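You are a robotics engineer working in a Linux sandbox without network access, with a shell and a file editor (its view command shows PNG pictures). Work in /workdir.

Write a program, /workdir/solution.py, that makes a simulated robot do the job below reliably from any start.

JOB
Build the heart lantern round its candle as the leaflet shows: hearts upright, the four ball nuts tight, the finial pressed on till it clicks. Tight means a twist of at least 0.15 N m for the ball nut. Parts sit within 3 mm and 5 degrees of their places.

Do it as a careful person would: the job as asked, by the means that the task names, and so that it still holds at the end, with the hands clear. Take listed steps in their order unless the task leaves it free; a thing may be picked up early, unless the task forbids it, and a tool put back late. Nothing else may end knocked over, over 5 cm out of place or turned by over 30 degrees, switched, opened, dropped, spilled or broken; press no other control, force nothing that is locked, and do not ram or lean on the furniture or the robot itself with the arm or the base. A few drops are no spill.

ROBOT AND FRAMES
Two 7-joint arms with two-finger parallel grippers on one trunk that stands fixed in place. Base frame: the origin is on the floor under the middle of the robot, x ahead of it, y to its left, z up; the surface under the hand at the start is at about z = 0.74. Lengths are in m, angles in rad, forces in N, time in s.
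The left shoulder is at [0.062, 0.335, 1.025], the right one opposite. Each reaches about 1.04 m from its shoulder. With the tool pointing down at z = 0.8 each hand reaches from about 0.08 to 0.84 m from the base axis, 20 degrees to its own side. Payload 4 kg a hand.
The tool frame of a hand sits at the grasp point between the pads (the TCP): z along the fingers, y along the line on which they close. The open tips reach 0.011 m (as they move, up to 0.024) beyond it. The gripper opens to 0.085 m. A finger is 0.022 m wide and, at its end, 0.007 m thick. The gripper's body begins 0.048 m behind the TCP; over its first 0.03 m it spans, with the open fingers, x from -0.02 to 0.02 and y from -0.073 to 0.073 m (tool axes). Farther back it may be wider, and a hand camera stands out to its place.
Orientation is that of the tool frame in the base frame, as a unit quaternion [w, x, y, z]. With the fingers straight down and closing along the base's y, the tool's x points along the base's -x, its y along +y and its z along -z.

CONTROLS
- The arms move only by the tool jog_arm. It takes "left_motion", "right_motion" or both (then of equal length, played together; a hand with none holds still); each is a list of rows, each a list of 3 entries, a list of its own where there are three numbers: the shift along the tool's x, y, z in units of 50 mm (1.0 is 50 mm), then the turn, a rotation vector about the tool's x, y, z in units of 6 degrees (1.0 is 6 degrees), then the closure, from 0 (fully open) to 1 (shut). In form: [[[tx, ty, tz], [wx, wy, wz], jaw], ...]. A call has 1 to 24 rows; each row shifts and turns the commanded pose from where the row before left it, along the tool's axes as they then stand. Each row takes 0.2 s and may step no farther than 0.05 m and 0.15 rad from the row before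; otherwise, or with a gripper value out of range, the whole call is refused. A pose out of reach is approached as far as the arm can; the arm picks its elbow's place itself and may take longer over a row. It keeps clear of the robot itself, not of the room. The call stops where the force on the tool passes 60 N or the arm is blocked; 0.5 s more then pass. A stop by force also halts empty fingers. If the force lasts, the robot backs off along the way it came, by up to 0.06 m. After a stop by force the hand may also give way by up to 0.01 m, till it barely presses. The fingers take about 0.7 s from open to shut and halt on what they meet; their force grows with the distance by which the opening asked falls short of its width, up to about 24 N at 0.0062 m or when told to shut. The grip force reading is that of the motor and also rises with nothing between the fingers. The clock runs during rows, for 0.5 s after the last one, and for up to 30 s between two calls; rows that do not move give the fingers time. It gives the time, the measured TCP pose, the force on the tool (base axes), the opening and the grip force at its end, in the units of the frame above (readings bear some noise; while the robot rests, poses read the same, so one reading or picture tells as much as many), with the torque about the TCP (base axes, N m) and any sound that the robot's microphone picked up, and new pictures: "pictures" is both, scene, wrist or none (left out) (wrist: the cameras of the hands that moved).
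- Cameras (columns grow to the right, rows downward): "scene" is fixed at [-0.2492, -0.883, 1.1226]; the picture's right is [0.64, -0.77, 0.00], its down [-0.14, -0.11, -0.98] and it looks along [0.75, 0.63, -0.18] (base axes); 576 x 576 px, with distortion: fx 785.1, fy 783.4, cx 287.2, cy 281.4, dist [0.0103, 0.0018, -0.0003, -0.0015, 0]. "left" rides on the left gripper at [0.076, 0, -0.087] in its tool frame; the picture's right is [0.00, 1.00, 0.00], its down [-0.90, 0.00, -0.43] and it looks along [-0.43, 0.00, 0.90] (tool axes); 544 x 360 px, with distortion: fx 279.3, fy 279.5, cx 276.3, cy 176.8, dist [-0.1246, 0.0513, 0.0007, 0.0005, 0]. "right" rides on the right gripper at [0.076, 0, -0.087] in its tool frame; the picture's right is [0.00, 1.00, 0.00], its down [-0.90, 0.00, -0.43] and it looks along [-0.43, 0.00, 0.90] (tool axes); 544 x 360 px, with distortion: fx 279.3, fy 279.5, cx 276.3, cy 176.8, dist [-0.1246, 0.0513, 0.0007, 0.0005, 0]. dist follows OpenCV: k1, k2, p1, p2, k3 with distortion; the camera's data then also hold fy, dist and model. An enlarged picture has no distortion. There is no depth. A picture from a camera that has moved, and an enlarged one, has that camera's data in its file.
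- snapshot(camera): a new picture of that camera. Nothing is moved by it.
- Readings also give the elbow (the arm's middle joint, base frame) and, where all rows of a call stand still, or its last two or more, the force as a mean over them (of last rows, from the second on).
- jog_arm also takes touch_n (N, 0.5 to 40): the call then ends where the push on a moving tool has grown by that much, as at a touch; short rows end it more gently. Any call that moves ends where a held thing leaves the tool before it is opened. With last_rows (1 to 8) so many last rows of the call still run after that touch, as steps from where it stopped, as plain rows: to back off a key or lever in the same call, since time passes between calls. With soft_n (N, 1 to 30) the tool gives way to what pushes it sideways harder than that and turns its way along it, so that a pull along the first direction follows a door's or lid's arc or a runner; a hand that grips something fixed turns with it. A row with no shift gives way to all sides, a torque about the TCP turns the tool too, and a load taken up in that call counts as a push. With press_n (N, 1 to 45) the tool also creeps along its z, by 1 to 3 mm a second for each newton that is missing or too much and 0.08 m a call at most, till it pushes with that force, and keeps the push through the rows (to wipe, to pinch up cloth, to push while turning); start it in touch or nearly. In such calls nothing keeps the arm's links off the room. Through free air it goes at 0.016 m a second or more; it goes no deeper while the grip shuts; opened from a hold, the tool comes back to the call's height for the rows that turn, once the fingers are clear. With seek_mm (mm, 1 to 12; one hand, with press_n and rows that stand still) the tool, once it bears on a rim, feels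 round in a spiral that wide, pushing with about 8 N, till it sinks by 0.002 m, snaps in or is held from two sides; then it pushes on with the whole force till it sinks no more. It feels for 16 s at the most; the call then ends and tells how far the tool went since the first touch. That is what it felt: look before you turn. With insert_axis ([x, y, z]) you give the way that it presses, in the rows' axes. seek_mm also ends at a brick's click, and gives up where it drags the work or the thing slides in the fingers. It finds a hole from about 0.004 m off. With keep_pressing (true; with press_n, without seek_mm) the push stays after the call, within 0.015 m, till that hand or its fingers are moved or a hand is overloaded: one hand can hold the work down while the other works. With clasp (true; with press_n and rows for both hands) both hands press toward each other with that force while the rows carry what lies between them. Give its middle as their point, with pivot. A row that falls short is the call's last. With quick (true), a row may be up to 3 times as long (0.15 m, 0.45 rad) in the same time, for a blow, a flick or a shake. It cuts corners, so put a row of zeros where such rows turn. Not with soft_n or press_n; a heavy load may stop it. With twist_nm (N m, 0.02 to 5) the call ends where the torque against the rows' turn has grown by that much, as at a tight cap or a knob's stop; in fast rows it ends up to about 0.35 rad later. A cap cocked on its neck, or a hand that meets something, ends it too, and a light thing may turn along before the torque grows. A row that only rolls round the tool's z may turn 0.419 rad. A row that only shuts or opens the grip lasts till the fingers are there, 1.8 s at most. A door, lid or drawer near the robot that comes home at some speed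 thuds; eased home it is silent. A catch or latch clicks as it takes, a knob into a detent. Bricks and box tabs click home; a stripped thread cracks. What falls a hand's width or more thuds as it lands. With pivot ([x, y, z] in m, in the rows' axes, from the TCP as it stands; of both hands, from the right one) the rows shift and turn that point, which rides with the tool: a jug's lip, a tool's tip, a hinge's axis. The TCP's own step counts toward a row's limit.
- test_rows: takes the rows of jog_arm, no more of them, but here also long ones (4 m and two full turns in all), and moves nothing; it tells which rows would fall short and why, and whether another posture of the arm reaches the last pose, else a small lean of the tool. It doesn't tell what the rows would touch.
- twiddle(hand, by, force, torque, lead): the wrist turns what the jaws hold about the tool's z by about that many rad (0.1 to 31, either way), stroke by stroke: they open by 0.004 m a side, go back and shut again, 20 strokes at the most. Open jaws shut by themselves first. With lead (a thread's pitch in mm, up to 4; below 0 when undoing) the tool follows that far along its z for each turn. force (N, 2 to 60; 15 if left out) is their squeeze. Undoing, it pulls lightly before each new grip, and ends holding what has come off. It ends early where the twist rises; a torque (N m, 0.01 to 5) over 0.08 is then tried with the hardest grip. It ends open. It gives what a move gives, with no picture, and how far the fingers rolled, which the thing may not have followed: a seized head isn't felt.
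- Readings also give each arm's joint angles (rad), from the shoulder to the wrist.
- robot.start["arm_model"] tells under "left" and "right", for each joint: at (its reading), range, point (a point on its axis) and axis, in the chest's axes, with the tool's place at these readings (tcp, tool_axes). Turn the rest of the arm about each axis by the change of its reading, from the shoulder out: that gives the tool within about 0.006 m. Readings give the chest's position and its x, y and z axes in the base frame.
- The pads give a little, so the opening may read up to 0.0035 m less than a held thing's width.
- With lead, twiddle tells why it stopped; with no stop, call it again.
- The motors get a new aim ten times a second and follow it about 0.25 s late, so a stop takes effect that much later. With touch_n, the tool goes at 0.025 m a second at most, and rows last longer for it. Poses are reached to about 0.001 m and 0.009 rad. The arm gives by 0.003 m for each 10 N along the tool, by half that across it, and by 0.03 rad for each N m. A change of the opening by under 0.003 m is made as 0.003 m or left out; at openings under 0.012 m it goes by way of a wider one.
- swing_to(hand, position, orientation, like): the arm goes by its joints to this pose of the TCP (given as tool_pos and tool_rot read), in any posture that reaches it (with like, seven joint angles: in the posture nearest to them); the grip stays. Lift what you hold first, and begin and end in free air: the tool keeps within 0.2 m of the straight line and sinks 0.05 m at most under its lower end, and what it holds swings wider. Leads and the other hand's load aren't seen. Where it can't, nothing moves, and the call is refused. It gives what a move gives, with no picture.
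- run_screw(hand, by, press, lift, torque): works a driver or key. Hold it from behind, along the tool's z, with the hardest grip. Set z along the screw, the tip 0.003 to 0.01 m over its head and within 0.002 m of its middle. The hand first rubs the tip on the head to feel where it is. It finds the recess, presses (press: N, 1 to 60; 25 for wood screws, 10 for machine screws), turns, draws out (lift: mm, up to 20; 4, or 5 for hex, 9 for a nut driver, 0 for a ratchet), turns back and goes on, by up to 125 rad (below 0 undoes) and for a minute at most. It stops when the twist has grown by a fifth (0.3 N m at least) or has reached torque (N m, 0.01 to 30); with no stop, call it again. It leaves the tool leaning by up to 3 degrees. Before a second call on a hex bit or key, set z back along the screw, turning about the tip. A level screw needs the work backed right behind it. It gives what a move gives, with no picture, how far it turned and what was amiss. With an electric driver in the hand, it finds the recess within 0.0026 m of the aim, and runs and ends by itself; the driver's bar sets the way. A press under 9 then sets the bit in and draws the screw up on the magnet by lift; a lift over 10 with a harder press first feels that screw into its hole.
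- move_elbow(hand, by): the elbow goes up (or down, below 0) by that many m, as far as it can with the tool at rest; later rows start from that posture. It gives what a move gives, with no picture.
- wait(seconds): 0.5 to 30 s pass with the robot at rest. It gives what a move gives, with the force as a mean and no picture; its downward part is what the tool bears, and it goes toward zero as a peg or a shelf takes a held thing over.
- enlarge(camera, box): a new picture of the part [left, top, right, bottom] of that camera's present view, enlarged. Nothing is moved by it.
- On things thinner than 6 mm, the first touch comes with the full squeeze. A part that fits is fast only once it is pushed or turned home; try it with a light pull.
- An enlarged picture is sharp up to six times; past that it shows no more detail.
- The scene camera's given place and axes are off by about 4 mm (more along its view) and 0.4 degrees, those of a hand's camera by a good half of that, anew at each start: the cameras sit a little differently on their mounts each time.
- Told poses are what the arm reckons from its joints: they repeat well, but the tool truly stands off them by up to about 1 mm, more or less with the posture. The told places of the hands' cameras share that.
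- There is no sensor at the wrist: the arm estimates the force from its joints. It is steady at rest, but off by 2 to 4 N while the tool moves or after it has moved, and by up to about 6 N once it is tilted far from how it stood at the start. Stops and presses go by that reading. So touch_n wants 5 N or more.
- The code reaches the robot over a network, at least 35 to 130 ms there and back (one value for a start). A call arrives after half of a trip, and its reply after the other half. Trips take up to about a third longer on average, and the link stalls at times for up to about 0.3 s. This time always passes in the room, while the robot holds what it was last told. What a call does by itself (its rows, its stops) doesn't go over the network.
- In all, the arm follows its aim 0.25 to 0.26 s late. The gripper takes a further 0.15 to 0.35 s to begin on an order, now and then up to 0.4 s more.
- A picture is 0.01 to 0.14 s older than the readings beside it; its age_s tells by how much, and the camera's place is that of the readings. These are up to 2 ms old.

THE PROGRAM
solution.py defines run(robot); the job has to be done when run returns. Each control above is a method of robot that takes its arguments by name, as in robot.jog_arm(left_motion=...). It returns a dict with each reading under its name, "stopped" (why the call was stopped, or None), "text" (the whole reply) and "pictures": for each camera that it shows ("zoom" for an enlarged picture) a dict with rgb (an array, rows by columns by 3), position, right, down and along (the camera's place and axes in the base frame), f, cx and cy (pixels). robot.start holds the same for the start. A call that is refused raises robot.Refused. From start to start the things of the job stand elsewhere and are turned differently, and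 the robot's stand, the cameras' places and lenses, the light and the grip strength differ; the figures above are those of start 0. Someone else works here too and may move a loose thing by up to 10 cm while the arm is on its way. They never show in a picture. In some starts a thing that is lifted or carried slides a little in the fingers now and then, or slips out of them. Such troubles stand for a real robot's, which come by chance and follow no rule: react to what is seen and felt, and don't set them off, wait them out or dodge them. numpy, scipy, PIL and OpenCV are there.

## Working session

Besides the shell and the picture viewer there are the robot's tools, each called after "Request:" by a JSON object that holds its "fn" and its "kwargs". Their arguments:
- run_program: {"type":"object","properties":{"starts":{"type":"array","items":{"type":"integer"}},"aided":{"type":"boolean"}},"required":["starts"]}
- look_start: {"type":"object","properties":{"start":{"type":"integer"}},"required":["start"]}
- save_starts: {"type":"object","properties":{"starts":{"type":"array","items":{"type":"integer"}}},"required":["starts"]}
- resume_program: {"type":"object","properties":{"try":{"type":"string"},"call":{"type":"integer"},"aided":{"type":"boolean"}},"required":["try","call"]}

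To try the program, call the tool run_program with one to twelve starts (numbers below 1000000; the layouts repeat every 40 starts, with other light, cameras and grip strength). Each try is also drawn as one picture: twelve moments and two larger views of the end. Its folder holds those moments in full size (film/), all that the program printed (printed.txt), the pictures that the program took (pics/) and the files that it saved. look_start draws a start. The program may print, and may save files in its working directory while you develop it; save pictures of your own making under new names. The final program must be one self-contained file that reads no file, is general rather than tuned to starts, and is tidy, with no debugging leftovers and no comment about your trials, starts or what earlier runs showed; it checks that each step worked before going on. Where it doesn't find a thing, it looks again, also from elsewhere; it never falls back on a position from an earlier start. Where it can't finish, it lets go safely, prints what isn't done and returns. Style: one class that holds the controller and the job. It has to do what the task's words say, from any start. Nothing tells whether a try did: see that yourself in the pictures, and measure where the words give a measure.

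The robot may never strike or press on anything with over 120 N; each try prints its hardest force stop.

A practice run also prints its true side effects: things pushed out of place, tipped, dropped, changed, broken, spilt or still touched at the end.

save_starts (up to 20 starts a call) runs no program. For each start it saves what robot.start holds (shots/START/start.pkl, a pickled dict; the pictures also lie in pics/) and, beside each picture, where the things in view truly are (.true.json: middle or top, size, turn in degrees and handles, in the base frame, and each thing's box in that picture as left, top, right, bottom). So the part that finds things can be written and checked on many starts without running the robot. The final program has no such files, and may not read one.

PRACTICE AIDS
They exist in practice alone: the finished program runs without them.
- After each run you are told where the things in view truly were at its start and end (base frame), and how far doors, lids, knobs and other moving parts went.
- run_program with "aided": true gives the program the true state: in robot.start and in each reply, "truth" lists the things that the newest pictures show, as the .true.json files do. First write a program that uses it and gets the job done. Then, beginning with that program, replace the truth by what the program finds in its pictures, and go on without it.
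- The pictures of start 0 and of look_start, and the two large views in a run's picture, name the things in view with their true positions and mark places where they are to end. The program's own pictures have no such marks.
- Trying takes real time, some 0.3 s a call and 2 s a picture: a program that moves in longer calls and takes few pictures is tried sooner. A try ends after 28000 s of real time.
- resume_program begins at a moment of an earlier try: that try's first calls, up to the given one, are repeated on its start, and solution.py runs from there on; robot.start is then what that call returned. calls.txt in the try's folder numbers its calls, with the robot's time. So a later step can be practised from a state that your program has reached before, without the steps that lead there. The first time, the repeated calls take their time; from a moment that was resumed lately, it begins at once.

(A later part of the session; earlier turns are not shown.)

```bash
cd /workdir && cat src/30_motion.py src/40_vision.py
```

```text
class LanternBuilder:
    """The controller and the job."""

    def __init__(self, robot):
        self.robot = robot
        self.reading = dict(robot.start)
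        self.bias = {hand: np.zeros(3) for hand in HANDS}
        self.aim = {hand: self.tool(hand) for hand in HANDS}
        self.jaw = {hand: 0.0 for hand in HANDS}
        self.mount = {hand: np.eye(4) for hand in HANDS}
        self.held = {hand: None for hand in HANDS}
        self.things = []
        self.fixtures = []
        self.wall = np.inf
        chest = frame(self.reading["chest position"], np.array(self.reading["chest axes"]).T)
        model = self.reading["arm_model"]
        self.shoulder = {hand: apply(chest, model[hand]["point"][1]) for hand in HANDS}
        chain = np.array(model["left"]["point"][1::2] + [model["left"]["tcp"]])
        self.links = np.linalg.norm(np.diff(chain, axis=0), axis=1)

    # ------------------------------------------------------------ readings

    def call(self, control, **arguments):
        reply = getattr(self.robot, control)(**arguments)
        self.reading.update(reply)
        return reply

    def tool(self, hand):
        w, x, y, z = self.reading[hand + "_tool_rot"]
        return frame(self.reading[hand + "_tool_pos"] + self.bias[hand], Rotation.from_quat([x, y, z, w]).as_matrix())

    def width(self, hand):
        return self.reading[hand + "_grip_width"]

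    def force(self, hand):
        return np.array(self.reading[hand + "_contact_force"])

    # ------------------------------------------------------------ reach and room

    def stretch(self, hand, pose):
        """From the shoulder to the wrist."""
        return apply(pose, -self.links[2] * UP) - self.shoulder[hand]

    def posture(self, hand, pose):
        """The joint angles that reach a pose with the elbow up."""
        upper, fore = self.links[:2]
        way = self.stretch(hand, pose)
        length = np.clip(np.linalg.norm(way), upper - fore + MM, upper + fore - MM)
        heading = np.arctan2(way[1], way[0])
        bend = np.arccos((length ** 2 - upper ** 2 - fore ** 2) / (2 * upper * fore))
        lift = (np.arctan2(np.hypot(*way[:2]), way[2])
                - np.arccos((upper ** 2 + length ** 2 - fore ** 2) / (2 * upper * length)))
        wrist = (turn(heading * UP) @ turn([0, lift + bend, 0])).T @ pose[:3, :3]
        side = 1 if hand == "left" else -1
        return np.array([-side * heading, lift, 0, bend, side * np.arctan2(wrist[1, 2], wrist[0, 2]),
                         tilt_of(wrist), side * np.arctan2(-wrist[2, 1], wrist[2, 0])])

    def slack(self, hand, pose):
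        """How much farther the wrist could reach."""
        return self.links[:2].sum() - 0.011 - np.linalg.norm(self.stretch(hand, pose))

    def reaches(self, hand, pose):
        if self.slack(hand, pose) < 0:
            return False
        joints = abs(self.posture(hand, pose))
        return joints[3] < 2.3 and joints[4] < 2.0 and 0.3 < joints[5] < 1.9 and joints[6] < 2.65

    def strain(self, hand, pose):
        """How awkward a pose is for the wrist: rolled far, nearly straight or bent far."""
        bend, roll = abs(self.posture(hand, pose)[5:])
        return 0.02 * roll + 0.5 * (max(roll - 2.3, 0) + max(0.55 - bend, 0) + max(bend - 1.7, 0))

    def leaned(self, hand, pose):
        """The pose with the wrist leant toward the shoulder as far as the reach demands."""
        for _ in range(40):
            if self.slack(hand, pose) >= 0:
                break
            axis = np.cross(pose[:3, 2], pose[:3, 3] - self.shoulder[hand])
            pose = frame(pose[:3, 3], turn(axis / np.linalg.norm(axis) * DEG) @ pose[:3, :3])
        return pose

    def obstacles(self, without=()):
        """(pose, solid) of all that stands about."""
        skipped = [*without, *self.held.values()]
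        return self.fixtures + [(thing.pose, solid) for thing in self.things
                                if not thing.lost and not any(thing is other for other in skipped)
                                for solid in SOLIDS[thing.kind]]

    def body(self, width, thing=None):
        """Points on the hand and on what it holds, in the tool frame."""
        points = [filling(solid) for solid in hand_solids(width)]
        if thing:
            points.append(apply(thing.grip, skin(thing.kind)))
        return np.vstack(points)

    def clearance(self, poses, body, without=(), enough=0.03):
        """The least distance between a body at these poses and the things about."""
        points = np.vstack([apply(pose, body) for pose in poses])
        least = enough
        for pose, solid in self.obstacles(without):
            middle, size = apply(pose, solid[0]), abs(pose[:3, :3]) @ solid[1] + enough
            near = points[points[:, 2] < middle[2] + size[2]]
            near = near[(abs(near - middle) < size).all(1)]
            if len(near):
                least = min(least, distance(near, pose, solid).min())
        return least

    # ------------------------------------------------------------ moving

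    def between(self, hand, start, goal, step):
        """Poses from start to goal; the wrist rolls the way that its joint allows."""
        def split(pose):
            lean = align(-UP, pose[:3, 2])
            return np.r_[pose[:3, 3], turn_of(lean), yaw_of(lean.T @ pose[:3, :3])]

        first, change = split(start), split(goal) - split(start)
        short = wrap(change[6])
        for roll in (short, short - np.copysign(2 * np.pi, short)):
            change[6] = roll
            count = int(max(np.linalg.norm(change[:3]) / step,
                            (np.linalg.norm(change[3:6]) + abs(roll)) / min(0.13, 6 * step))) + 1
            path = [frame(p[:3], turn(p[3:6]) @ turn(p[6] * UP) @ np.diag([1, -1, -1]))
                    for p in first + np.outer(np.arange(1, count + 1) / count, change)]
            wrist = [self.reading[hand + "_joint angles"][6]]
            wrist += [self.posture(hand, pose)[6] for pose in path]
            if abs(short) < 0.1 or abs(np.unwrap(wrist)[-1]) < np.pi:
                break
        return path

    def follow(self, hand, path, rest=0, **options):
        """Runs through the poses; gives the last reply."""
        rows, first = [], self.aim[hand]
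        last = first
        for pose in list(path) + [path[-1]] * rest:
            change = inverse(last) @ pose
            shift, spin = change[:3, 3], turn_of(change)
            parts = int(max(np.linalg.norm(shift) / 0.0495, np.linalg.norm(spin) / 0.148)) + 1
            rows += [[(turn(-spin * k / parts) @ shift / parts / 0.05).tolist(),
                      (spin / parts / (6 * DEG)).tolist(), self.jaw[hand]] for k in range(parts)]
            last = pose
        for row in range(0, len(rows), 24):
            reply = self.call("jog_arm", **{hand + "_motion": rows[row:row + 24]}, **options)
            if reply["stopped"]:
                break
        if reply["stopped"]:
            way = last[:3, 3] - first[:3, 3]
            last = blend(first, last, (self.tool(hand) - first)[:3, 3] @ way / max(way @ way, 1e-9))
        shift, spin = gap(last, self.tool(hand))
        self.aim[hand] = self.tool(hand) if shift > 0.008 or spin > 3 * DEG or "press_n" in options else last
        self.check_hold(hand, reply)
        return reply

    def check_hold(self, hand, reply):
        """Notices when the held thing has slipped from the fingers."""
        thing = self.held[hand]
        gone = self.width(hand) < MM or "left the tool" in (reply["stopped"] or "")
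        if thing and gone and self.jaw[hand] == 1 and not thing.built:
            thing.pose, thing.lost, self.held[hand] = self.aim[hand] @ thing.grip, True, None
            raise Trouble(f"the {thing.kind} slipped from the fingers")

    def move(self, hand, goal, step=0.03, rest=0, **options):
        return self.follow(hand, self.between(hand, self.aim[hand], goal, step), rest, **options)

    def route(self, hand, start, goal, body):
        """Poses from over the start to over the goal, off the wall and at the lowest height that clears everything."""
        for height in np.arange(max(start[2, 3], goal[2, 3]), 1.2, 0.02):
            over = [raised(pose, height - pose[2, 3]) for pose in (start, goal)]
            across = [self.leaned(hand, pose) for pose in over[:1] + self.between(hand, *over, 0.04)]
            across = [frame([0, min(0, self.wall - 0.02 - apply(pose, body)[:, 1].max()), 0]) @ pose for pose in across]
            low = apart(start, goal) > 0.04 and min(apply(pose, body)[:, 2].min() for pose in across) < TABLE + 0.115
            if not low and self.clearance(across, body) > 0.016:
                return over, across[1:]
        raise Trouble(f"there is no free way for the {hand} hand")

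    def travel(self, hand, goal):
        """Up, across and down to the goal."""
        start, thing = self.aim[hand], self.held[hand]
        over, across = self.route(hand, start, goal, self.body(self.width(hand), thing))
        legs = [self.between(hand, start, over[0], 0.035), across, over[1:] + self.between(hand, over[1], goal, 0.03)]
        for leg in legs:
            leg = [self.leaned(hand, pose) for pose in leg]
            if abs(leg[-1] - self.aim[hand]).max() < 1e-6:
                continue
            if self.follow(hand, leg, rest=1)["stopped"]:
                raise Trouble(f"the {hand} hand was stopped on its way")
            aside = np.cross(self.stretch(hand, leg[-1]), UP)
            if abs((self.reading[hand + "_elbow"] - self.shoulder[hand]) @ aside) > 0.07 * np.linalg.norm(aside):
                self.call("move_elbow", hand=hand, by=0.2)
        shift, spin = gap(self.leaned(hand, goal), self.tool(hand))
        if shift > 0.008 or spin > 3 * DEG:
            raise Trouble(f"the {hand} hand didn't get to its place")

    def set_jaw(self, hand, width):
        """Opens or shuts the fingers; gives the opening that they come to."""
        self.jaw[hand] = float(np.clip(1 - width / OPENING, 0, 1))
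        self.follow(hand, [self.aim[hand]])
        return self.width(hand)

    def use(self, hand):
        """Takes the other hand out of the way."""
        self.park(OTHER[hand])

    def park(self, hand):
        self.travel(hand, downward([0.45, 1.15 * self.shoulder[hand][1], 1.08], np.pi))


    # ------------------------------------------------------------ pictures

    def view_of(self, hand, picture):
        axes = np.column_stack([picture["right"], picture["down"], picture["along"]])
        told = frame(picture["position"], Rotation.from_matrix(axes).as_matrix())
        return SimpleNamespace(
            hand=hand, rgb=np.asarray(picture["rgb"], np.float32), told=told, eye=told @ self.mount[hand],
            tool=told @ inverse(CAMERA), width=self.width(hand), layers={},
            focus=np.array([picture["f"], picture.get("fy", picture["f"])]),
            middle=np.array([picture["cx"], picture["cy"]]), bend=np.array(picture.get("dist", [0] * 5)))

    def heed(self, view):
        """A picture tells the tool's place more finely than the readings; the aim is drawn toward it."""
        hand = view.hand
        self.bias[hand] = view.tool[:3, 3] - self.reading[hand + "_tool_pos"]
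        shift, spin = gap(self.aim[hand], view.tool)
        self.aim[hand] = blend(self.aim[hand], view.tool, 1 if shift > 1.5 * MM or spin > DEG else 0.3)
        return view

    def look(self, hand):
        return self.heed(self.view_of(hand, self.call("snapshot", camera=hand)["pictures"][hand]))

    def look_at(self, hand, points, margin=0.006):
        """A picture of the hand's camera, enlarged round the points."""
        whole = self.view_of(hand, self.robot.start["pictures"][hand])
        eye = self.tool(hand) @ CAMERA @ self.mount[hand]
        size = np.array(whole.rgb.shape[1::-1])
        around = np.vstack([points + margin * way for way in (*np.eye(3), *-np.eye(3))])
        pixels = np.clip(self.project(whole, around, eye), 0, size)
        half = np.clip((np.ptp(pixels, axis=0) / size).max(), 1 / 6, 1) * size / 2
        middle = np.clip((pixels.min(0) + pixels.max(0)) / 2, half, size - half)
        box = [int(round(value)) for value in (*(middle - half), *(middle + half))]
        return self.heed(self.view_of(hand, self.call("enlarge", camera=hand, box=box)["pictures"]["zoom"]))

    @staticmethod
    def project(view, points, eye=None, bent=True):
        local = apply(inverse(view.eye if eye is None else eye), points)
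        x, y = np.moveaxis(np.clip(local[..., :2] / np.maximum(local[..., 2:], MM), -3, 3), -1, 0)
        k1, k2, p1, p2, k3 = view.bend * bent
        r2 = x * x + y * y
        gain = 1 + r2 * (k1 + r2 * (k2 + r2 * k3))
        return np.stack([x * gain + 2 * p1 * x * y + p2 * (r2 + 2 * x * x),
                         y * gain + 2 * p2 * x * y + p1 * (r2 + 2 * y * y)], -1) * view.focus + view.middle

    @staticmethod
    def layers(view, colour):
        if colour not in view.layers:
            view.layers[colour] = [cv2.GaussianBlur(view.rgb @ np.float32(mix), (0, 0), 0.9)
                                   for mix in COLOURS[colour]]
        return view.layers[colour]

    def visible(self, view, points, covers=()):
        """Which points are in the picture, behind neither the fingers nor the given solids."""
        pixels, size = self.project(view, points), np.array(view.rgb.shape[1::-1])
        seen = ((pixels > 3) & (pixels < size - 4)).all(-1)
        for solid in hand_solids(view.width)[6:] + hand_solids(view.width)[:1]:
            seen[seen] = ~shadowed(view.eye[:3, 3], points[seen], view.tool, solid, 1.5 * MM)
        for pose, solid in covers:
            seen[seen] = ~shadowed(view.eye[:3, 3], points[seen], pose, solid, 0.7 * MM)
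        return seen

    # ------------------------------------------------------------ fitting outlines to pictures

    def contour(self, view, clouds, pose, covers, spacing):
        """The points of an outline that are in view, their pixels, and the outline's direction in the picture."""
        clouds = [apply(pose, cloud) for cloud in clouds]
        points, tangents = trace(clouds, [self.project(view, cloud, bent=False) for cloud in clouds], spacing)
        seen = slice(None) if covers is None else self.visible(view, points, covers)
        pixels = self.project(view, points[seen])
        along = self.project(view, (points + tangents)[seen]) - pixels
        return points[seen], pixels, along / np.maximum(np.linalg.norm(along, axis=1), 1e-9)[:, None]

    def edges(self, view, outlines, pose, reach, covers):
        """Looks across the outlines for edges: rows of point, normal, pixel found, scale, strength."""
        rows = [np.zeros((0, 9))]
        for clouds, colour, sense in outlines:
            points, pixels, along = self.contour(view, clouds, pose, covers, 5)
            if not len(points):
                continue
            normals = along[:, ::-1] * [1, -1]
            scale = apply(inverse(view.eye), points)[:, 2] / view.focus[0]
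            extent = np.ceil(max(reach / np.median(scale), 2.5))
            steps = np.arange(-extent - 1.5, extent + 1.6, 0.5)
            across = pixels[:, None] + steps[:, None] * normals[:, None]
            profile = np.array([
                sum(map_coordinates(layer, (across + k * along[:, None]).T[::-1], order=1, mode="nearest").T
                    for k in (-1.5, 0, 1.5)) / 3 for layer in self.layers(view, colour)])
            slope, steps = profile[..., :-4] - profile[..., 4:], steps[2:-2]
            slope = (slope * sense if sense else abs(slope)).max(0)
            peaks = (slope[:, 1:-1] >= slope[:, :-2]) & (slope[:, 1:-1] > slope[:, 2:])
            liking = peaks * np.sqrt(np.maximum(slope[:, 1:-1], 0)) * np.exp(-(steps[1:-1] / extent) ** 2)
            best, row = liking.argmax(1) + 1, np.arange(len(points))
            low, top, high = (slope[row, best + k] for k in (-1, 0, 1))
            offset = steps[best] + 0.25 * np.clip((low - high) / np.minimum(low - 2 * top + high, -1e-6), -1, 1)
            rows.append(np.column_stack([apply(inverse(pose), points), normals, pixels + offset[:, None] * normals,
                                         scale, top * (liking.max(1) > 0)]))
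        return np.vstack(rows)

    def fit(self, views, outlines, pose, play, pivot=None, reach=0.004, covers=(), calibrate=False):
        """Fits outlines to pictures. play is how far (mm, degrees) the pose may be off along and about
        the pivot's axes. Gives the pose and the share of the outline in view that was found."""
        pivot = frame(pose[:3, 3]) if pivot is None else pivot
        play = np.r_[play, [2.5, 2.5, 2.5, 0.3, 0.3, 0.3] if calibrate else [0] * 6] * np.repeat([MM, DEG] * 2, 3)
        free, relative = play > 0, inverse(pivot) @ pose

        def unpack(values):
            change = np.zeros(12)
            change[free] = values * play[free]
            return pivot @ frame(change[:3], turn(change[3:6])) @ relative, frame(change[6:9], turn(change[9:]))

        def misses(values, found):
            trial, mount = unpack(values)
            return np.concatenate([
                ((self.project(view, apply(trial, rows[:, :3]), view.told @ mount if calibrate else None)
                  - rows[:, 5:7]) * rows[:, 3:5]).sum(1) * rows[:, 7] for view, rows in zip(views, found)])

        def cost(values, found, slop):
            miss = misses(values, found) / slop
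            return np.r_[np.sign(miss) * np.sqrt(np.log1p(miss ** 2) * 40 * len(views) / len(miss)), values]

        values = np.zeros(free.sum())
        for extent in np.geomspace(reach, 0.8 * MM, 5):
            rows = [self.edges(view, outlines, pose, extent, covers) for view in views]
            found = [part[part[:, 8] > 5] for part in rows]
            if sum(map(len, found)) < 8:
                return pose, 0.0
            values = least_squares(cost, values, args=(found, extent / 3), max_nfev=12).x
            pose, mount = unpack(values)
            if calibrate:
                self.mount[views[0].hand] = mount
                for view in views:
                    view.eye = view.told @ mount
        tolerance = np.maximum(0.5 * MM, 0.8 * np.concatenate([part[:, 7] for part in found]))
        return pose, np.sum(abs(misses(values, found)) < tolerance) / sum(map(len, rows))

    def edge_maps(self, view, colour, sense, shrink):
        """For each of 16 directions, where the shrunk picture has an edge that runs that way."""
        slope = steepest([cv2.resize(layer, None, fx=shrink, fy=shrink, interpolation=cv2.INTER_AREA).T
                          for layer in self.layers(view, colour)]).T
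        ridge = np.maximum(abs(slope) - 0.8 * cv2.GaussianBlur(abs(slope), (0, 0), 2.5), 0)
        facing = np.sin(np.angle(slope) - np.arange(16)[:, None, None] * np.pi / 8)
        maps = ridge ** 2 / (ridge ** 2 + 2.5) * np.maximum(facing * sense if sense else abs(facing), 0) ** 8
        return np.array([np.pad(cv2.dilate(layer, np.ones((3, 3))) + 0.2 * layer, 1) / 1.2 for layer in np.float32(maps)])

    def match(self, views, outlines, poses, shifts, cell, covers=None):
        """How much of the outlines lies within a cell of an edge, in enlarged pictures: for each pose and shift."""
        shifts = np.broadcast_to(np.float32(shifts), (len(poses), *np.shape(shifts)[-2:]))
        scores, weights = np.zeros(shifts.shape[:2]), np.full((len(poses), 1), 1e-9)
        for view in views:
            pixel = np.linalg.norm(view.eye[:3, 3] - poses[0][:3, 3]) / view.focus[0]
            shrink = min(1.5 * pixel / cell, 1)
            lens = np.array([[view.focus[0], 0, view.middle[0] + 0.5], [0, view.focus[1], view.middle[1] + 0.5],
                             [0, 0, 1]]) * [[shrink], [shrink], [1]] @ view.eye[:3, :3].T
            maps = {kind: self.edge_maps(view, *kind, shrink) for kind in {outline[1:] for outline in outlines}}
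            for (k, pose), (clouds, *kind) in product(enumerate(poses), outlines):
                points, _, along = self.contour(view, clouds, pose, covers, max(2.5 * cell / pixel, 6))
                way = np.rint(np.arctan2(along[:, 1], along[:, 0]) * 8 / np.pi).astype(int) % 16
                x, y, z = np.float32(lens @ (points - view.eye[:3, 3]).T)[:, None] + np.float32(
                    lens @ shifts[k].T)[..., None]
                layers = maps[tuple(kind)]
                found = layers[way, np.int32(np.clip(y / z + 1, 0, layers.shape[1] - 1)),
                               np.int32(np.clip(x / z + 1, 0, layers.shape[2] - 1))]
                scores[k] += found.sum(1) / np.sqrt(len(points) + 1)
                weights[k] += len(points) / np.sqrt(len(points) + 1)
        return scores / weights

    def search(self, views, outlines, stance, yaws, low, high, covers=(), cell=0.002):
        """Tries outlines, posed as in stance and turned by each yaw, all over a level area.
        Gives the places, how well each matches, and the best yaw for each."""
        outlines = [([apply(stance, cloud) for cloud in clouds], *rest) for clouds, *rest in outlines
                    if rest[0] == outlines[0][1]]
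        traces = [trace(clouds, [cloud[:, :2] / cell for cloud in clouds], 1) for clouds, _, _ in outlines]
        size = int(max(np.hypot(*points[:, :2].T).max() for points, _ in traces) / cell) + 2
        xs, ys = (np.arange(a - size * cell, b + size * cell, cell) for a, b in zip(low, high))
        grid = np.stack(np.meshgrid(xs, ys, [traces[0][0][:, 2].mean()], indexing="ij"), -1)[:, :, 0]
        _, colour, sense = outlines[0]
        field, weight = 0, 0
        for view in views:
            pixels = np.float32(self.project(view, grid))
            seen = cv2.resize(np.float32(self.visible(view, grid[::3, ::3], covers)), grid.shape[1::-1])
            slope = steepest([cv2.GaussianBlur(cv2.remap(layer, pixels, None, cv2.INTER_LINEAR,
                                                         borderMode=cv2.BORDER_REPLICATE), (0, 0), 0.9)
                              for layer in self.layers(view, colour)])
            field = field + seen * abs(slope) / (abs(slope) + 4) * np.exp(1j * np.angle(slope) * (1 if sense else 2))
            weight = weight + seen
        field = field / np.maximum(weight, 1)
        scores = []
        for yaw in yaws:
            kernel = np.zeros((2 * size + 1,) * 2, complex)
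            for (points, tangents), (_, _, sense) in zip(traces, outlines):
                place = (points[:, 0] + 1j * points[:, 1]) * np.exp(1j * yaw) / cell + size * (1 + 1j)
                inward = np.exp(1j * (np.arctan2(tangents[:, 1], tangents[:, 0]) + yaw + np.pi / 2))
                np.add.at(kernel, (np.rint(place.real).astype(int), np.rint(place.imag).astype(int)),
                          inward * sense if sense else inward ** 2)
            kernel /= sum(len(points) for points, _ in traces)
            scores.append(sum(cv2.matchTemplate(np.float32(part(field)), np.float32(part(kernel)), cv2.TM_CCORR)
                              for part in (np.real, np.imag)))
        return grid[size:-size, size:-size, :2], np.max(scores, 0), np.array(yaws)[np.argmax(scores, 0)]
```

```bash
cd /workdir && cat src/50_find.py src/60_handle.py
```

```text
    # ------------------------------------------------------------ finding things

    def all(self, *kinds):
        return [thing for thing in self.things if thing.kind in kinds]

    def one(self, kind):
        return self.all(kind)[0]

    def add(self, kind, seat, on=None):
        """Lists a thing; its seat is its pose on what it stands on, or in the room."""
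        pose = on.pose @ seat if on else seat
        self.things.append(SimpleNamespace(kind=kind, pose=pose, seat=seat, on=on, grip=None,
                                           built=False, lost=False))

    def put(self, thing, pose):
        """Notes where a thing is, and with it all that stands on it."""
        thing.pose = pose
        for other in self.things:
            if other.on is thing:
                other.pose = pose @ other.seat

    def surface(self, places):
        """The height of the table, a rack, or the lantern's base or roof under these places."""
        height = np.full(np.shape(places)[:-1], TABLE)
        for thing in self.all("post rack", "panel rack", "base", "roof"):
            if thing.kind.endswith("rack") or thing.built and not thing.lost:
                half = SOLIDS[thing.kind][0][1]
                local = (np.asarray(places)[..., :2] - thing.pose[:2, 3]) @ thing.pose[:2, :2]
                height[(abs(local) < half[:2]).all(-1)] = thing.pose[2, 3] + 2 * half[2]
        return height

    def find(self, kind, views, low, high, count=1):
        """The poses of up to so many things of a kind that rest in an area."""
        stance, yaws = STANCES.get(kind, frame()), np.array(YAWS.get(kind, [0])) * DEG
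        others, rows = self.obstacles(), []
        area = np.stack(np.meshgrid(*np.linspace(low, high, 60).T), -1)
        for level in np.unique(self.surface(area)):
            part = area[self.surface(area) == level]
            places, scores, best = self.search(views, OUTLINES[kind], raised(stance, level), yaws,
                                               part.min(0) - 0.015, part.max(0) + 0.015, others)
            good = (scores > MATCH.get(kind, 0.5)) & (self.surface(places) == level)
            rows.append(np.column_stack([places[good], np.full(good.sum(), level), best[good], scores[good]]))
        rows, poses = np.vstack(rows), []
        while len(poses) < count:
            for pose, solid in others:
                rows = rows[distance(rows[:, :3] + 0.008 * UP, pose, solid) > 0.003]
            if not len(rows):
                break
            best = rows[rows[:, 4].argmax()]
            poses.append(frame(best[:3], yaw=best[3]) @ stance)
            others = [(poses[-1], solid) for solid in SOLIDS.get(kind, [])]
        return poses

    def hover(self, hand, x, y):
        """Goes high over the table, with the camera straight down."""
        self.travel(hand, downward([x, y, 1.11], np.pi, -25.5 * DEG))

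    def sweep(self, attempt):
        """Pictures of the whole table, from other places with each attempt."""
        x, shift = ((0.56, 0), (0.48, -0.07), (0.62, -0.04))[attempt]
        views = []
        for hand, ys in (("right", (-0.36, -0.14)), ("left", (0.44, 0.25, 0.06))):
            self.use(hand)
            for y in ys:
                self.hover(hand, x, y + shift)
                views.append(self.look(hand))
        return views

    def survey(self):
        """Finds the table's edge, the racks, the leaflet and all parts, and sets up the cameras."""
        views = []
        for attempt in range(3):
            views += self.sweep(attempt)
            missing = self.take_stock(views)
            if not missing:
                break
        else:
            raise Trouble(f"the {missing} wasn't found")
        for hand in HANDS:
            self.calibrate(hand)
        for view in views:
            view.eye = view.told @ self.mount[view.hand]
        for rack in self.all("post rack", "panel rack"):
            self.put(rack, self.fit(views, OUTLINES[rack.kind], rack.pose, (5, 5, 0, 0, 0, 2), reach=0.007,
                                    covers=self.obstacles([rack]))[0])

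    def take_stock(self, views):
        """Lists the things in these pictures; gives the first kind that is missing."""
        self.things, self.fixtures = [], []
        edge = self.find("table", views, (0.2, -0.02), (0.55, 0.02))
        if not edge:
            return "table"
        self.front = edge[0][0, 3]
        for kind, low, high in (("panel rack", (self.front + 0.12, -0.6), (0.8, -0.15)),
                                ("post rack", (self.front + 0.12, 0.05), (0.8, 0.55)),
                                ("leaflet", (0.66, -0.35), (0.95, 0.35))):
            poses = self.find(kind, views, low, high)
            if not poses:
                return kind
            self.add(kind, poses[0])
        for y in (-0.087, -0.029, 0.029, 0.087):
            self.add("post", frame([0.1, y, 0.003], yaw=np.pi / 2), self.one("post rack"))
        for x, y, colour in ((0.0675, -0.064, "red"), (0.0675, 0.064, "pink"),
                             (0.1225, 0.064, "red"), (0.1225, -0.064, "pink")):
            self.add(colour + " panel", frame([x, y, 0.003], yaw=-np.pi / 2), self.one("panel rack"))
        for kind, count in (("roof", 1), ("base", 1), ("cup", 1), ("candle", 1), ("finial", 1), ("nut", 4)):
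            poses = self.find(kind, views, (self.front, -0.55), (0.9, 0.65), count)
            if len(poses) < count:
                return kind
            for pose in poses:
                self.add(kind, pose)
        self.wall = max(0.54, self.one("post rack").pose[1, 3] + 0.28)
        self.fixtures = [(frame([self.front, 0, TABLE]), block((0, 900), (-900, 900), (-50, 0))),
                         (frame([0, self.wall, TABLE]), block((0, 1200), (0, 200), (0, 900)))]
        return None

    def calibrate(self, hand):
        """Finds how the camera sits on the hand, from views of the base from several sides."""
        base = self.one("base")
        self.use(hand)
        for _ in range(3):
            views = []
            for yaw, pitch, shift in ((180, -25, (0.07, 0.03)), (100, 0, (0.02, 0.04)), (180, 0, (0.03, -0.04)),
                                      (260, 0, (0.02, -0.04))):
                pose = downward(base.pose[:3, 3] + 0.2 * UP, yaw * DEG, pitch * DEG) @ frame([-shift[0], shift[1], 0])
                while self.slack(hand, pose) < 0:
                    pose[:2, 3] -= 0.02 * self.stretch(hand, pose)[:2]
                self.travel(hand, pose)
                views.append(self.look_at(hand, apply(base.pose, square(80, 18))))
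            pose, share = self.fit(views, OUTLINES["base"], base.pose, (5, 5, 0, 0, 0, 3), reach=0.007,
                                   covers=self.obstacles([base]), calibrate=True)
            if share > 0.78:
                base.pose = pose
                return
            self.mount[hand] = np.eye(4)
            self.recover(base)
            self.use(hand)
        raise Trouble(f"the {hand} camera couldn't be set up")

    def locate(self, views, kind, pose, yaws, shifts, cell, covers=None):
        """Which of a pose's turns and shifts matches the pictures best: (score, pose)."""
        poses = [frame(pose[:3, 3], turn(yaw * DEG * UP) @ pose[:3, :3]) for yaw in yaws]
        scores = self.match(views, OUTLINES[kind], poses, shifts, cell, covers)
        liking = scores - 0.002 / cell * np.linalg.norm(shifts, axis=1) * (covers is not None)
        k, j = np.unravel_index(liking.argmax(), scores.shape)
        return scores[k, j], frame(shifts[j]) @ poses[k]

    def spot(self, hand, thing, radius=0.012):
        """Looks closely at a thing where it is thought to be, and notes where it is."""
        outlines, play = OUTLINES[thing.kind], PLAY.get(thing.kind, (3, 3, 0, 0, 0, 2))
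        top, held = np.vstack(outlines[0][0]), self.held[hand]
        view = self.look_at(hand, apply(thing.pose, top), radius + 0.005)
        covers = self.obstacles([thing])
        if held:
            covers += [(view.tool @ held.grip, solid) for solid in SOLIDS[held.kind]]
        cell = np.clip(np.ptp(top, axis=0).max() / 44, 0.5 * MM, 1.2 * MM)
        score, pose = self.locate([view], thing.kind, thing.pose, np.unique(np.arange(-3, 4) * play[5]),
                                  lattice(*[span(radius, cell)] * 2, [0]), cell, covers)
        pose, share = self.fit([view], outlines, pose, play, reach=2.5 * cell, covers=covers)
        if min(score, share) < 0.45:
            thing.lost = True
            raise Trouble(f"the {thing.kind} isn't where it was")
        if thing.on and not (thing.built and thing.kind == "post"):
            change = pose @ inverse(thing.pose) if thing.kind == "roof" else frame((pose - thing.pose)[:3, 3])
            self.put(thing.on, change @ thing.on.pose)
        self.put(thing, pose)

    def landmark(self):
        """The part by which the lantern is found: its base or, once that is on, its roof."""
        return self.one("roof" if self.one("roof").built else "base")

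    def guesses(self, hand, thing):
        """Poses at which a lost thing may be: first round about, then all over the table."""
        place, views = thing.pose[:2, 3], []
        tall = thing.kind in TALL
        area = corners((-120, 120), (-120, 120), (0, 160 * tall)) + [*place, TABLE]
        for dx, dy in ((-0.05, -0.12), (-0.15, 0), (-0.05, 0.12)):
            self.hover(hand, np.clip(place[0] + dx, 0.42, 0.6), np.clip(place[1] + dy, -0.45, 0.44))
            views.append(self.look_at(hand, area))
        if tall:
            places = lattice(*[span(0.12, 0.003)] * 2, [0]) + [*place, 0]
            places[:, 2] = self.surface(places)
            places = np.unique(np.vstack([places, np.minimum(places, [9, 9, TABLE + 0.003])]), axis=0)
            for pose, solid in self.obstacles():
                places = places[distance(places + 0.05 * UP, pose, solid) > 0.002]
            upright = frame([*place, TABLE], yaw=yaw_of(thing.pose))
            yield self.locate(views, thing.kind, upright, TALL[thing.kind], places - upright[:3, 3], 0.003)[1]
        yield from self.find(thing.kind, views, place - 0.14, place + 0.14)
        for attempt in range(3):
            yield from self.find(thing.kind, self.sweep(attempt), (self.front, -0.55), (0.9, 0.65))

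    def confirm(self, hand, kind, pose):
        """Looks closely from two sides at where a thing may stand; gives its pose, or None."""
        cloud, views = apply(pose, skin(kind)), []
        self.use(hand)
        for dy in (-0.06, 0.06):
            self.travel(hand, downward([pose[0, 3] - 0.04, min(pose[1, 3] + dy, 0.46),
                                        max(cloud[:, 2].max() + 0.11, 0.96)], np.pi))
            views.append(self.look_at(hand, cloud, 0.012))
        play, covers = np.array(PLAY.get(kind, (3, 3, 0, 0, 0, 2))), self.obstacles()
        yaws = np.add.outer(np.arange(-3, 4) * play[5], (0, 90, 180, 270) if kind == "post" else 0)
        score, pose = self.locate(views, kind, pose, np.unique(yaws),
                                  lattice(*[span(0.007, MM)] * 2, span(0.012, 2 * MM)), MM, covers)
        pose, share = self.fit(views, OUTLINES[kind], pose, play + (0, 0, 3, 0, 0, 0), reach=0.003, covers=covers)
        return pose if min(score, share) > 0.5 else None

    def recover(self, thing):
        """Finds a thing again that isn't where it was."""
        thing.lost = False
        thing = self.landmark() if thing.built else thing
        hand = min(HANDS, key=lambda hand: abs(self.shoulder[hand][1] - thing.pose[1, 3]) + bool(self.held[hand]))
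        thing.lost = True
        self.use(hand)
        for guess in self.guesses(hand, thing):
            pose = self.confirm(hand, thing.kind, guess)
            if pose is not None:
                if thing.built and thing.on:
                    self.put(thing.on, pose @ inverse(thing.seat))
                else:
                    thing.on = None
                    self.put(thing, pose)
                thing.lost = False
                return
        raise Stuck(f"the {thing.kind} wasn't found again")

    # ------------------------------------------------------------ taking and putting

    def holds(self, thing):
        """The tool poses, in the thing's frame, with which it may be taken."""
        level = frame(rotation=thing.pose[:3, :3].T)
        if thing.kind == "base":
            return [frame(yaw=side) @ downward([0, 0.0486, 0.028], yaw) for side in QUARTERS for yaw in (0, np.pi)]
        if thing.kind.endswith("panel"):
            return [frame(0.015 * UP, turn([lean * DEG, 0, 0])) @ downward(height * UP, yaw)
                    for height in (0.1, 0.107) for yaw in (0, np.pi) for lean in sorted(range(-8, 9), key=abs)]
        if thing.kind == "nut":
            height = 0.009 if tilt_of(thing.pose) < 10 * DEG else 0.011
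            return [level @ pinch(height, 0.024, yaw, lean * DEG) for yaw in ALL_ROUND for lean in range(0, -31, -6)]
        if thing.kind == "finial":
            return [frame(middle * UP) @ level @ pinch(0.007, width, yaw_of(thing.pose) + yaw + flip, lean * DEG)
                    for middle, width, yaw in ((0, 0.035, np.pi / 2), (-0.0156, 0.047, 0))
                    for flip in (0, np.pi) for lean in range(30, -31, -6)]
        height, yaws, leans = {"cup": (0.037, ALL_ROUND, (0, -6, -12)), "candle": (0.066, ALL_ROUND, (0, -6, -12, -18)),
                               "post": (0.14, QUARTERS, (0, -3, -6, -9)), "roof": (0.038, QUARTERS, (0,))}[thing.kind]
        return [downward([0, 0, height], yaw, lean * DEG) for yaw in yaws for lean in leans]

    def cramp(self, thing, pose, hold):
        """How short of room the open hand is on its way to a hold on a thing at this pose."""
        body, tool = self.body(opening(thing.kind, hold)), pose @ hold
        room = self.clearance([backed(tool, way) for way in (0.008, 0.03, 0.06)], body, [thing], 0.008)
        touching = room < MM or self.clearance([raised(tool, MM)], body, [thing], 0.003) < 0.002
        return np.inf if touching else 60 * (0.008 - room)

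    def plan(self, hand, thing, goals, holds=None):
        """The best way to take a thing so that it can be put at one of the goals: (merit, hold, goal)."""
        best = (-np.inf, None, None)
        for hold in holds or self.holds(thing):
            pose, grip = thing.pose @ hold, settled(thing.kind, hold)
            if not (self.reaches(hand, pose) and self.reaches(hand, self.lifted(thing, pose))):
                continue
            merit = -self.strain(hand, pose) - 2 * (np.pi - tilt_of(pose)) - 30 * girth(thing.kind, hold)
            if merit < best[0]:
                continue
            merit -= self.cramp(thing, thing.pose, hold)
            for strain, k in sorted((self.strain(hand, goal @ grip), k) for k, goal in enumerate(goals)
                                    if self.reaches(hand, raised(goal @ grip, 0.02))):
                if merit - strain > best[0] and (total := merit - strain - self.cramp(thing, goals[k], grip)) > best[0]:
                    best = (total, hold, goals[k])
        return best

    @staticmethod
    def lifted(thing, pose):
        """The tool pose at which a thing is free of what it stood in."""
        if thing.kind.endswith("panel"):
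            return backed(pose, 0.03)
        return raised(pose, 0.016 if thing.kind == "post" else 0.012)

    def settle(self, hand, pose):
        if gap(self.aim[hand], pose)[0] < 0.006 and gap(self.aim[hand], pose)[1] < 5 * DEG:
            self.move(hand, pose, rest=1)
        else:
            self.travel(hand, pose)

    def feel(self, hand, goal, force=8.0):
        """Moves straight toward the goal till something is touched; gives the distance left."""
        self.move(hand, goal, step=0.005, touch_n=force)
        return np.linalg.norm(self.tool(hand)[:3, 3] - goal[:3, 3])

    def grasp(self, hand, thing, goals, holds=None):
        """Finds the thing, comes down on it and shuts the fingers; gives the goal that suits the grip."""
        holds = holds or self.holds(thing)
        for _ in range(4):
            _, hold, goal = self.plan(hand, thing, goals, holds)
            if hold is None:
                raise Trouble(f"there is no room or reach to take the {thing.kind}")
            width, spread, before = girth(thing.kind, hold), opening(thing.kind, hold), thing.pose
            over = -apply(inverse(hold), skin(thing.kind))[:, 2].min()
            self.jaw[hand] = 1 - spread / OPENING
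            self.settle(hand, backed(thing.pose @ hold, max(over + 0.035, 0.06)))
            self.spot(hand, thing)
            if apart(before, thing.pose) > 0.005:
                continue
            pose = thing.pose @ hold
            self.move(hand, self.leaned(hand, backed(pose, max(over + 0.028, 0.025))), step=0.02)
            if self.feel(hand, pose) < 0.003 and abs(self.set_jaw(hand, 0) - width + 0.0015) < 0.003:
                thing.grip = inverse(settled(thing.kind, inverse(thing.pose) @ self.tool(hand)))
                self.held[hand] = thing
                return goal
            self.release(hand, spread)
            holds = [other for other in holds if gap(other, hold)[1] > 20 * DEG] or holds
        raise Trouble(f"the {thing.kind} couldn't be taken")

    def release(self, hand, spread=None):
        """Opens the fingers and draws the hand back."""
        self.set_jaw(hand, spread or opening(self.held[hand].kind, inverse(self.held[hand].grip)))
        self.held[hand] = None
        self.follow(hand, [self.leaned(hand, backed(self.aim[hand], way)) for way in np.linspace(0.01, 0.05, 4)])

    def take(self, hand, thing, goals, holds=None):
        """Grasps a thing and draws it from where it stands; gives the goal that suits the grip."""
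        self.use(hand)
        goal = self.grasp(hand, thing, goals, holds)
        thing.on = None
        self.move(hand, self.lifted(thing, self.aim[hand]), step=0.006)
        return goal

    def carry(self, hand, pose):
        """Brings the held thing to a pose."""
        self.settle(hand, pose @ inverse(self.held[hand].grip))

    def inspect(self, hand):
        """Finds how the held thing lies in the fingers, in which it may have slid or swung; gives its pose."""
        thing = self.held[hand]
        outlines = PANEL_ENDS[np.sign(thing.grip[0, 0])] if thing.kind.endswith("panel") else OUTLINES[thing.kind]
        cloud = np.vstack([cloud for clouds, _, _ in outlines for cloud in clouds])
        view, covers = self.look_at(hand, apply(self.tool(hand) @ thing.grip, cloud), 0.012), self.obstacles()
        cell, small = 0.6 * MM, thing.kind == "nut"
        swings = span(0 if small else 9 * DEG, 1.5 * DEG)
        poses = [view.tool @ frame(rotation=turn([0, swing, 0])) @ thing.grip for swing in swings]
        aside, down = lattice(span(0.002, cell), np.arange(-0.003, 0.006 if small else 0.016, cell)).T
        shifts = np.outer(aside, view.tool[:3, 0]) - np.outer(down, UP)
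        scores = (self.match([view], outlines, poses, shifts, cell, covers)
                  - np.outer(abs(swings), 0.7 + 400 * abs(down)) - 15 * abs(aside) - 3 * abs(down))
        k, j = np.unravel_index(scores.argmax(), scores.shape)
        play = (3, 0.7, 1, 0, 0, 0) if small else (3, 0.7, 2, 0.7, 2, 0.7)
        pose, share = self.fit([view], outlines, frame(shifts[j]) @ poses[k], play, view.tool, 0.002, covers)
        if share < 0.4:
            raise Trouble(f"the {thing.kind} isn't seen in the fingers")
        thing.grip = inverse(view.tool) @ pose
        return pose

    def set_down(self, hand, goal):
        """Stands the held thing on a surface."""
        thing = self.held[hand]
        self.carry(hand, raised(goal, 0.02))
        self.feel(hand, raised(goal, -0.006) @ inverse(thing.grip), 5)
        thing.pose = goal
        self.release(hand)

    def line_up(self, hand, goal, height):
        """Turns the held thing, so high over the goal, as the goal asks; gives the aim that brings it there."""
        thing = self.held[hand]
        for _ in range(3):
            pose = self.inspect(hand)
            if gap(pose, goal)[1] < 0.7 * DEG:
                break
            self.move(hand, raised(goal, height) @ inverse(thing.grip), step=0.005, rest=1)
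        lever = pose[:3, 3] - (pose @ inverse(thing.grip))[:3, 3]
        return frame(goal[:3, 3] - lever, self.aim[hand][:3, :3])

    def insert(self, hand, seat, depth, force):
        """Pushes the held thing into its seat (a pose in the base's frame), which is so deep."""
        thing, base = self.held[hand], self.one("base")
        for _ in range(4):
            self.carry(hand, raised(base.pose @ seat, depth + 0.012))
            self.spot(hand, self.landmark())
            home = self.line_up(hand, base.pose @ seat, depth + 0.012)
            self.move(hand, raised(home, depth + 0.004), step=0.005)
            self.feel(hand, raised(home, -0.006), force)
            if self.tool(hand)[2, 3] < home[2, 3] + 0.003:
                self.build_in(thing, seat)
                return
            self.move(hand, raised(home, depth + 0.012), step=0.006)
        raise Trouble(f"the {thing.kind} didn't go into its seat")

    def seated(self, kind, corner):
        """The post or nut at a corner of the lantern."""
        return min((thing for thing in self.all(kind) if thing.built),
                   key=lambda thing: np.linalg.norm(thing.seat[:2, 3] / MM - CORNERS[corner]))

    def build_in(self, thing, seat):
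        thing.on, thing.seat, thing.built = self.one("base"), seat, True
        thing.pose = thing.on.pose @ seat
```

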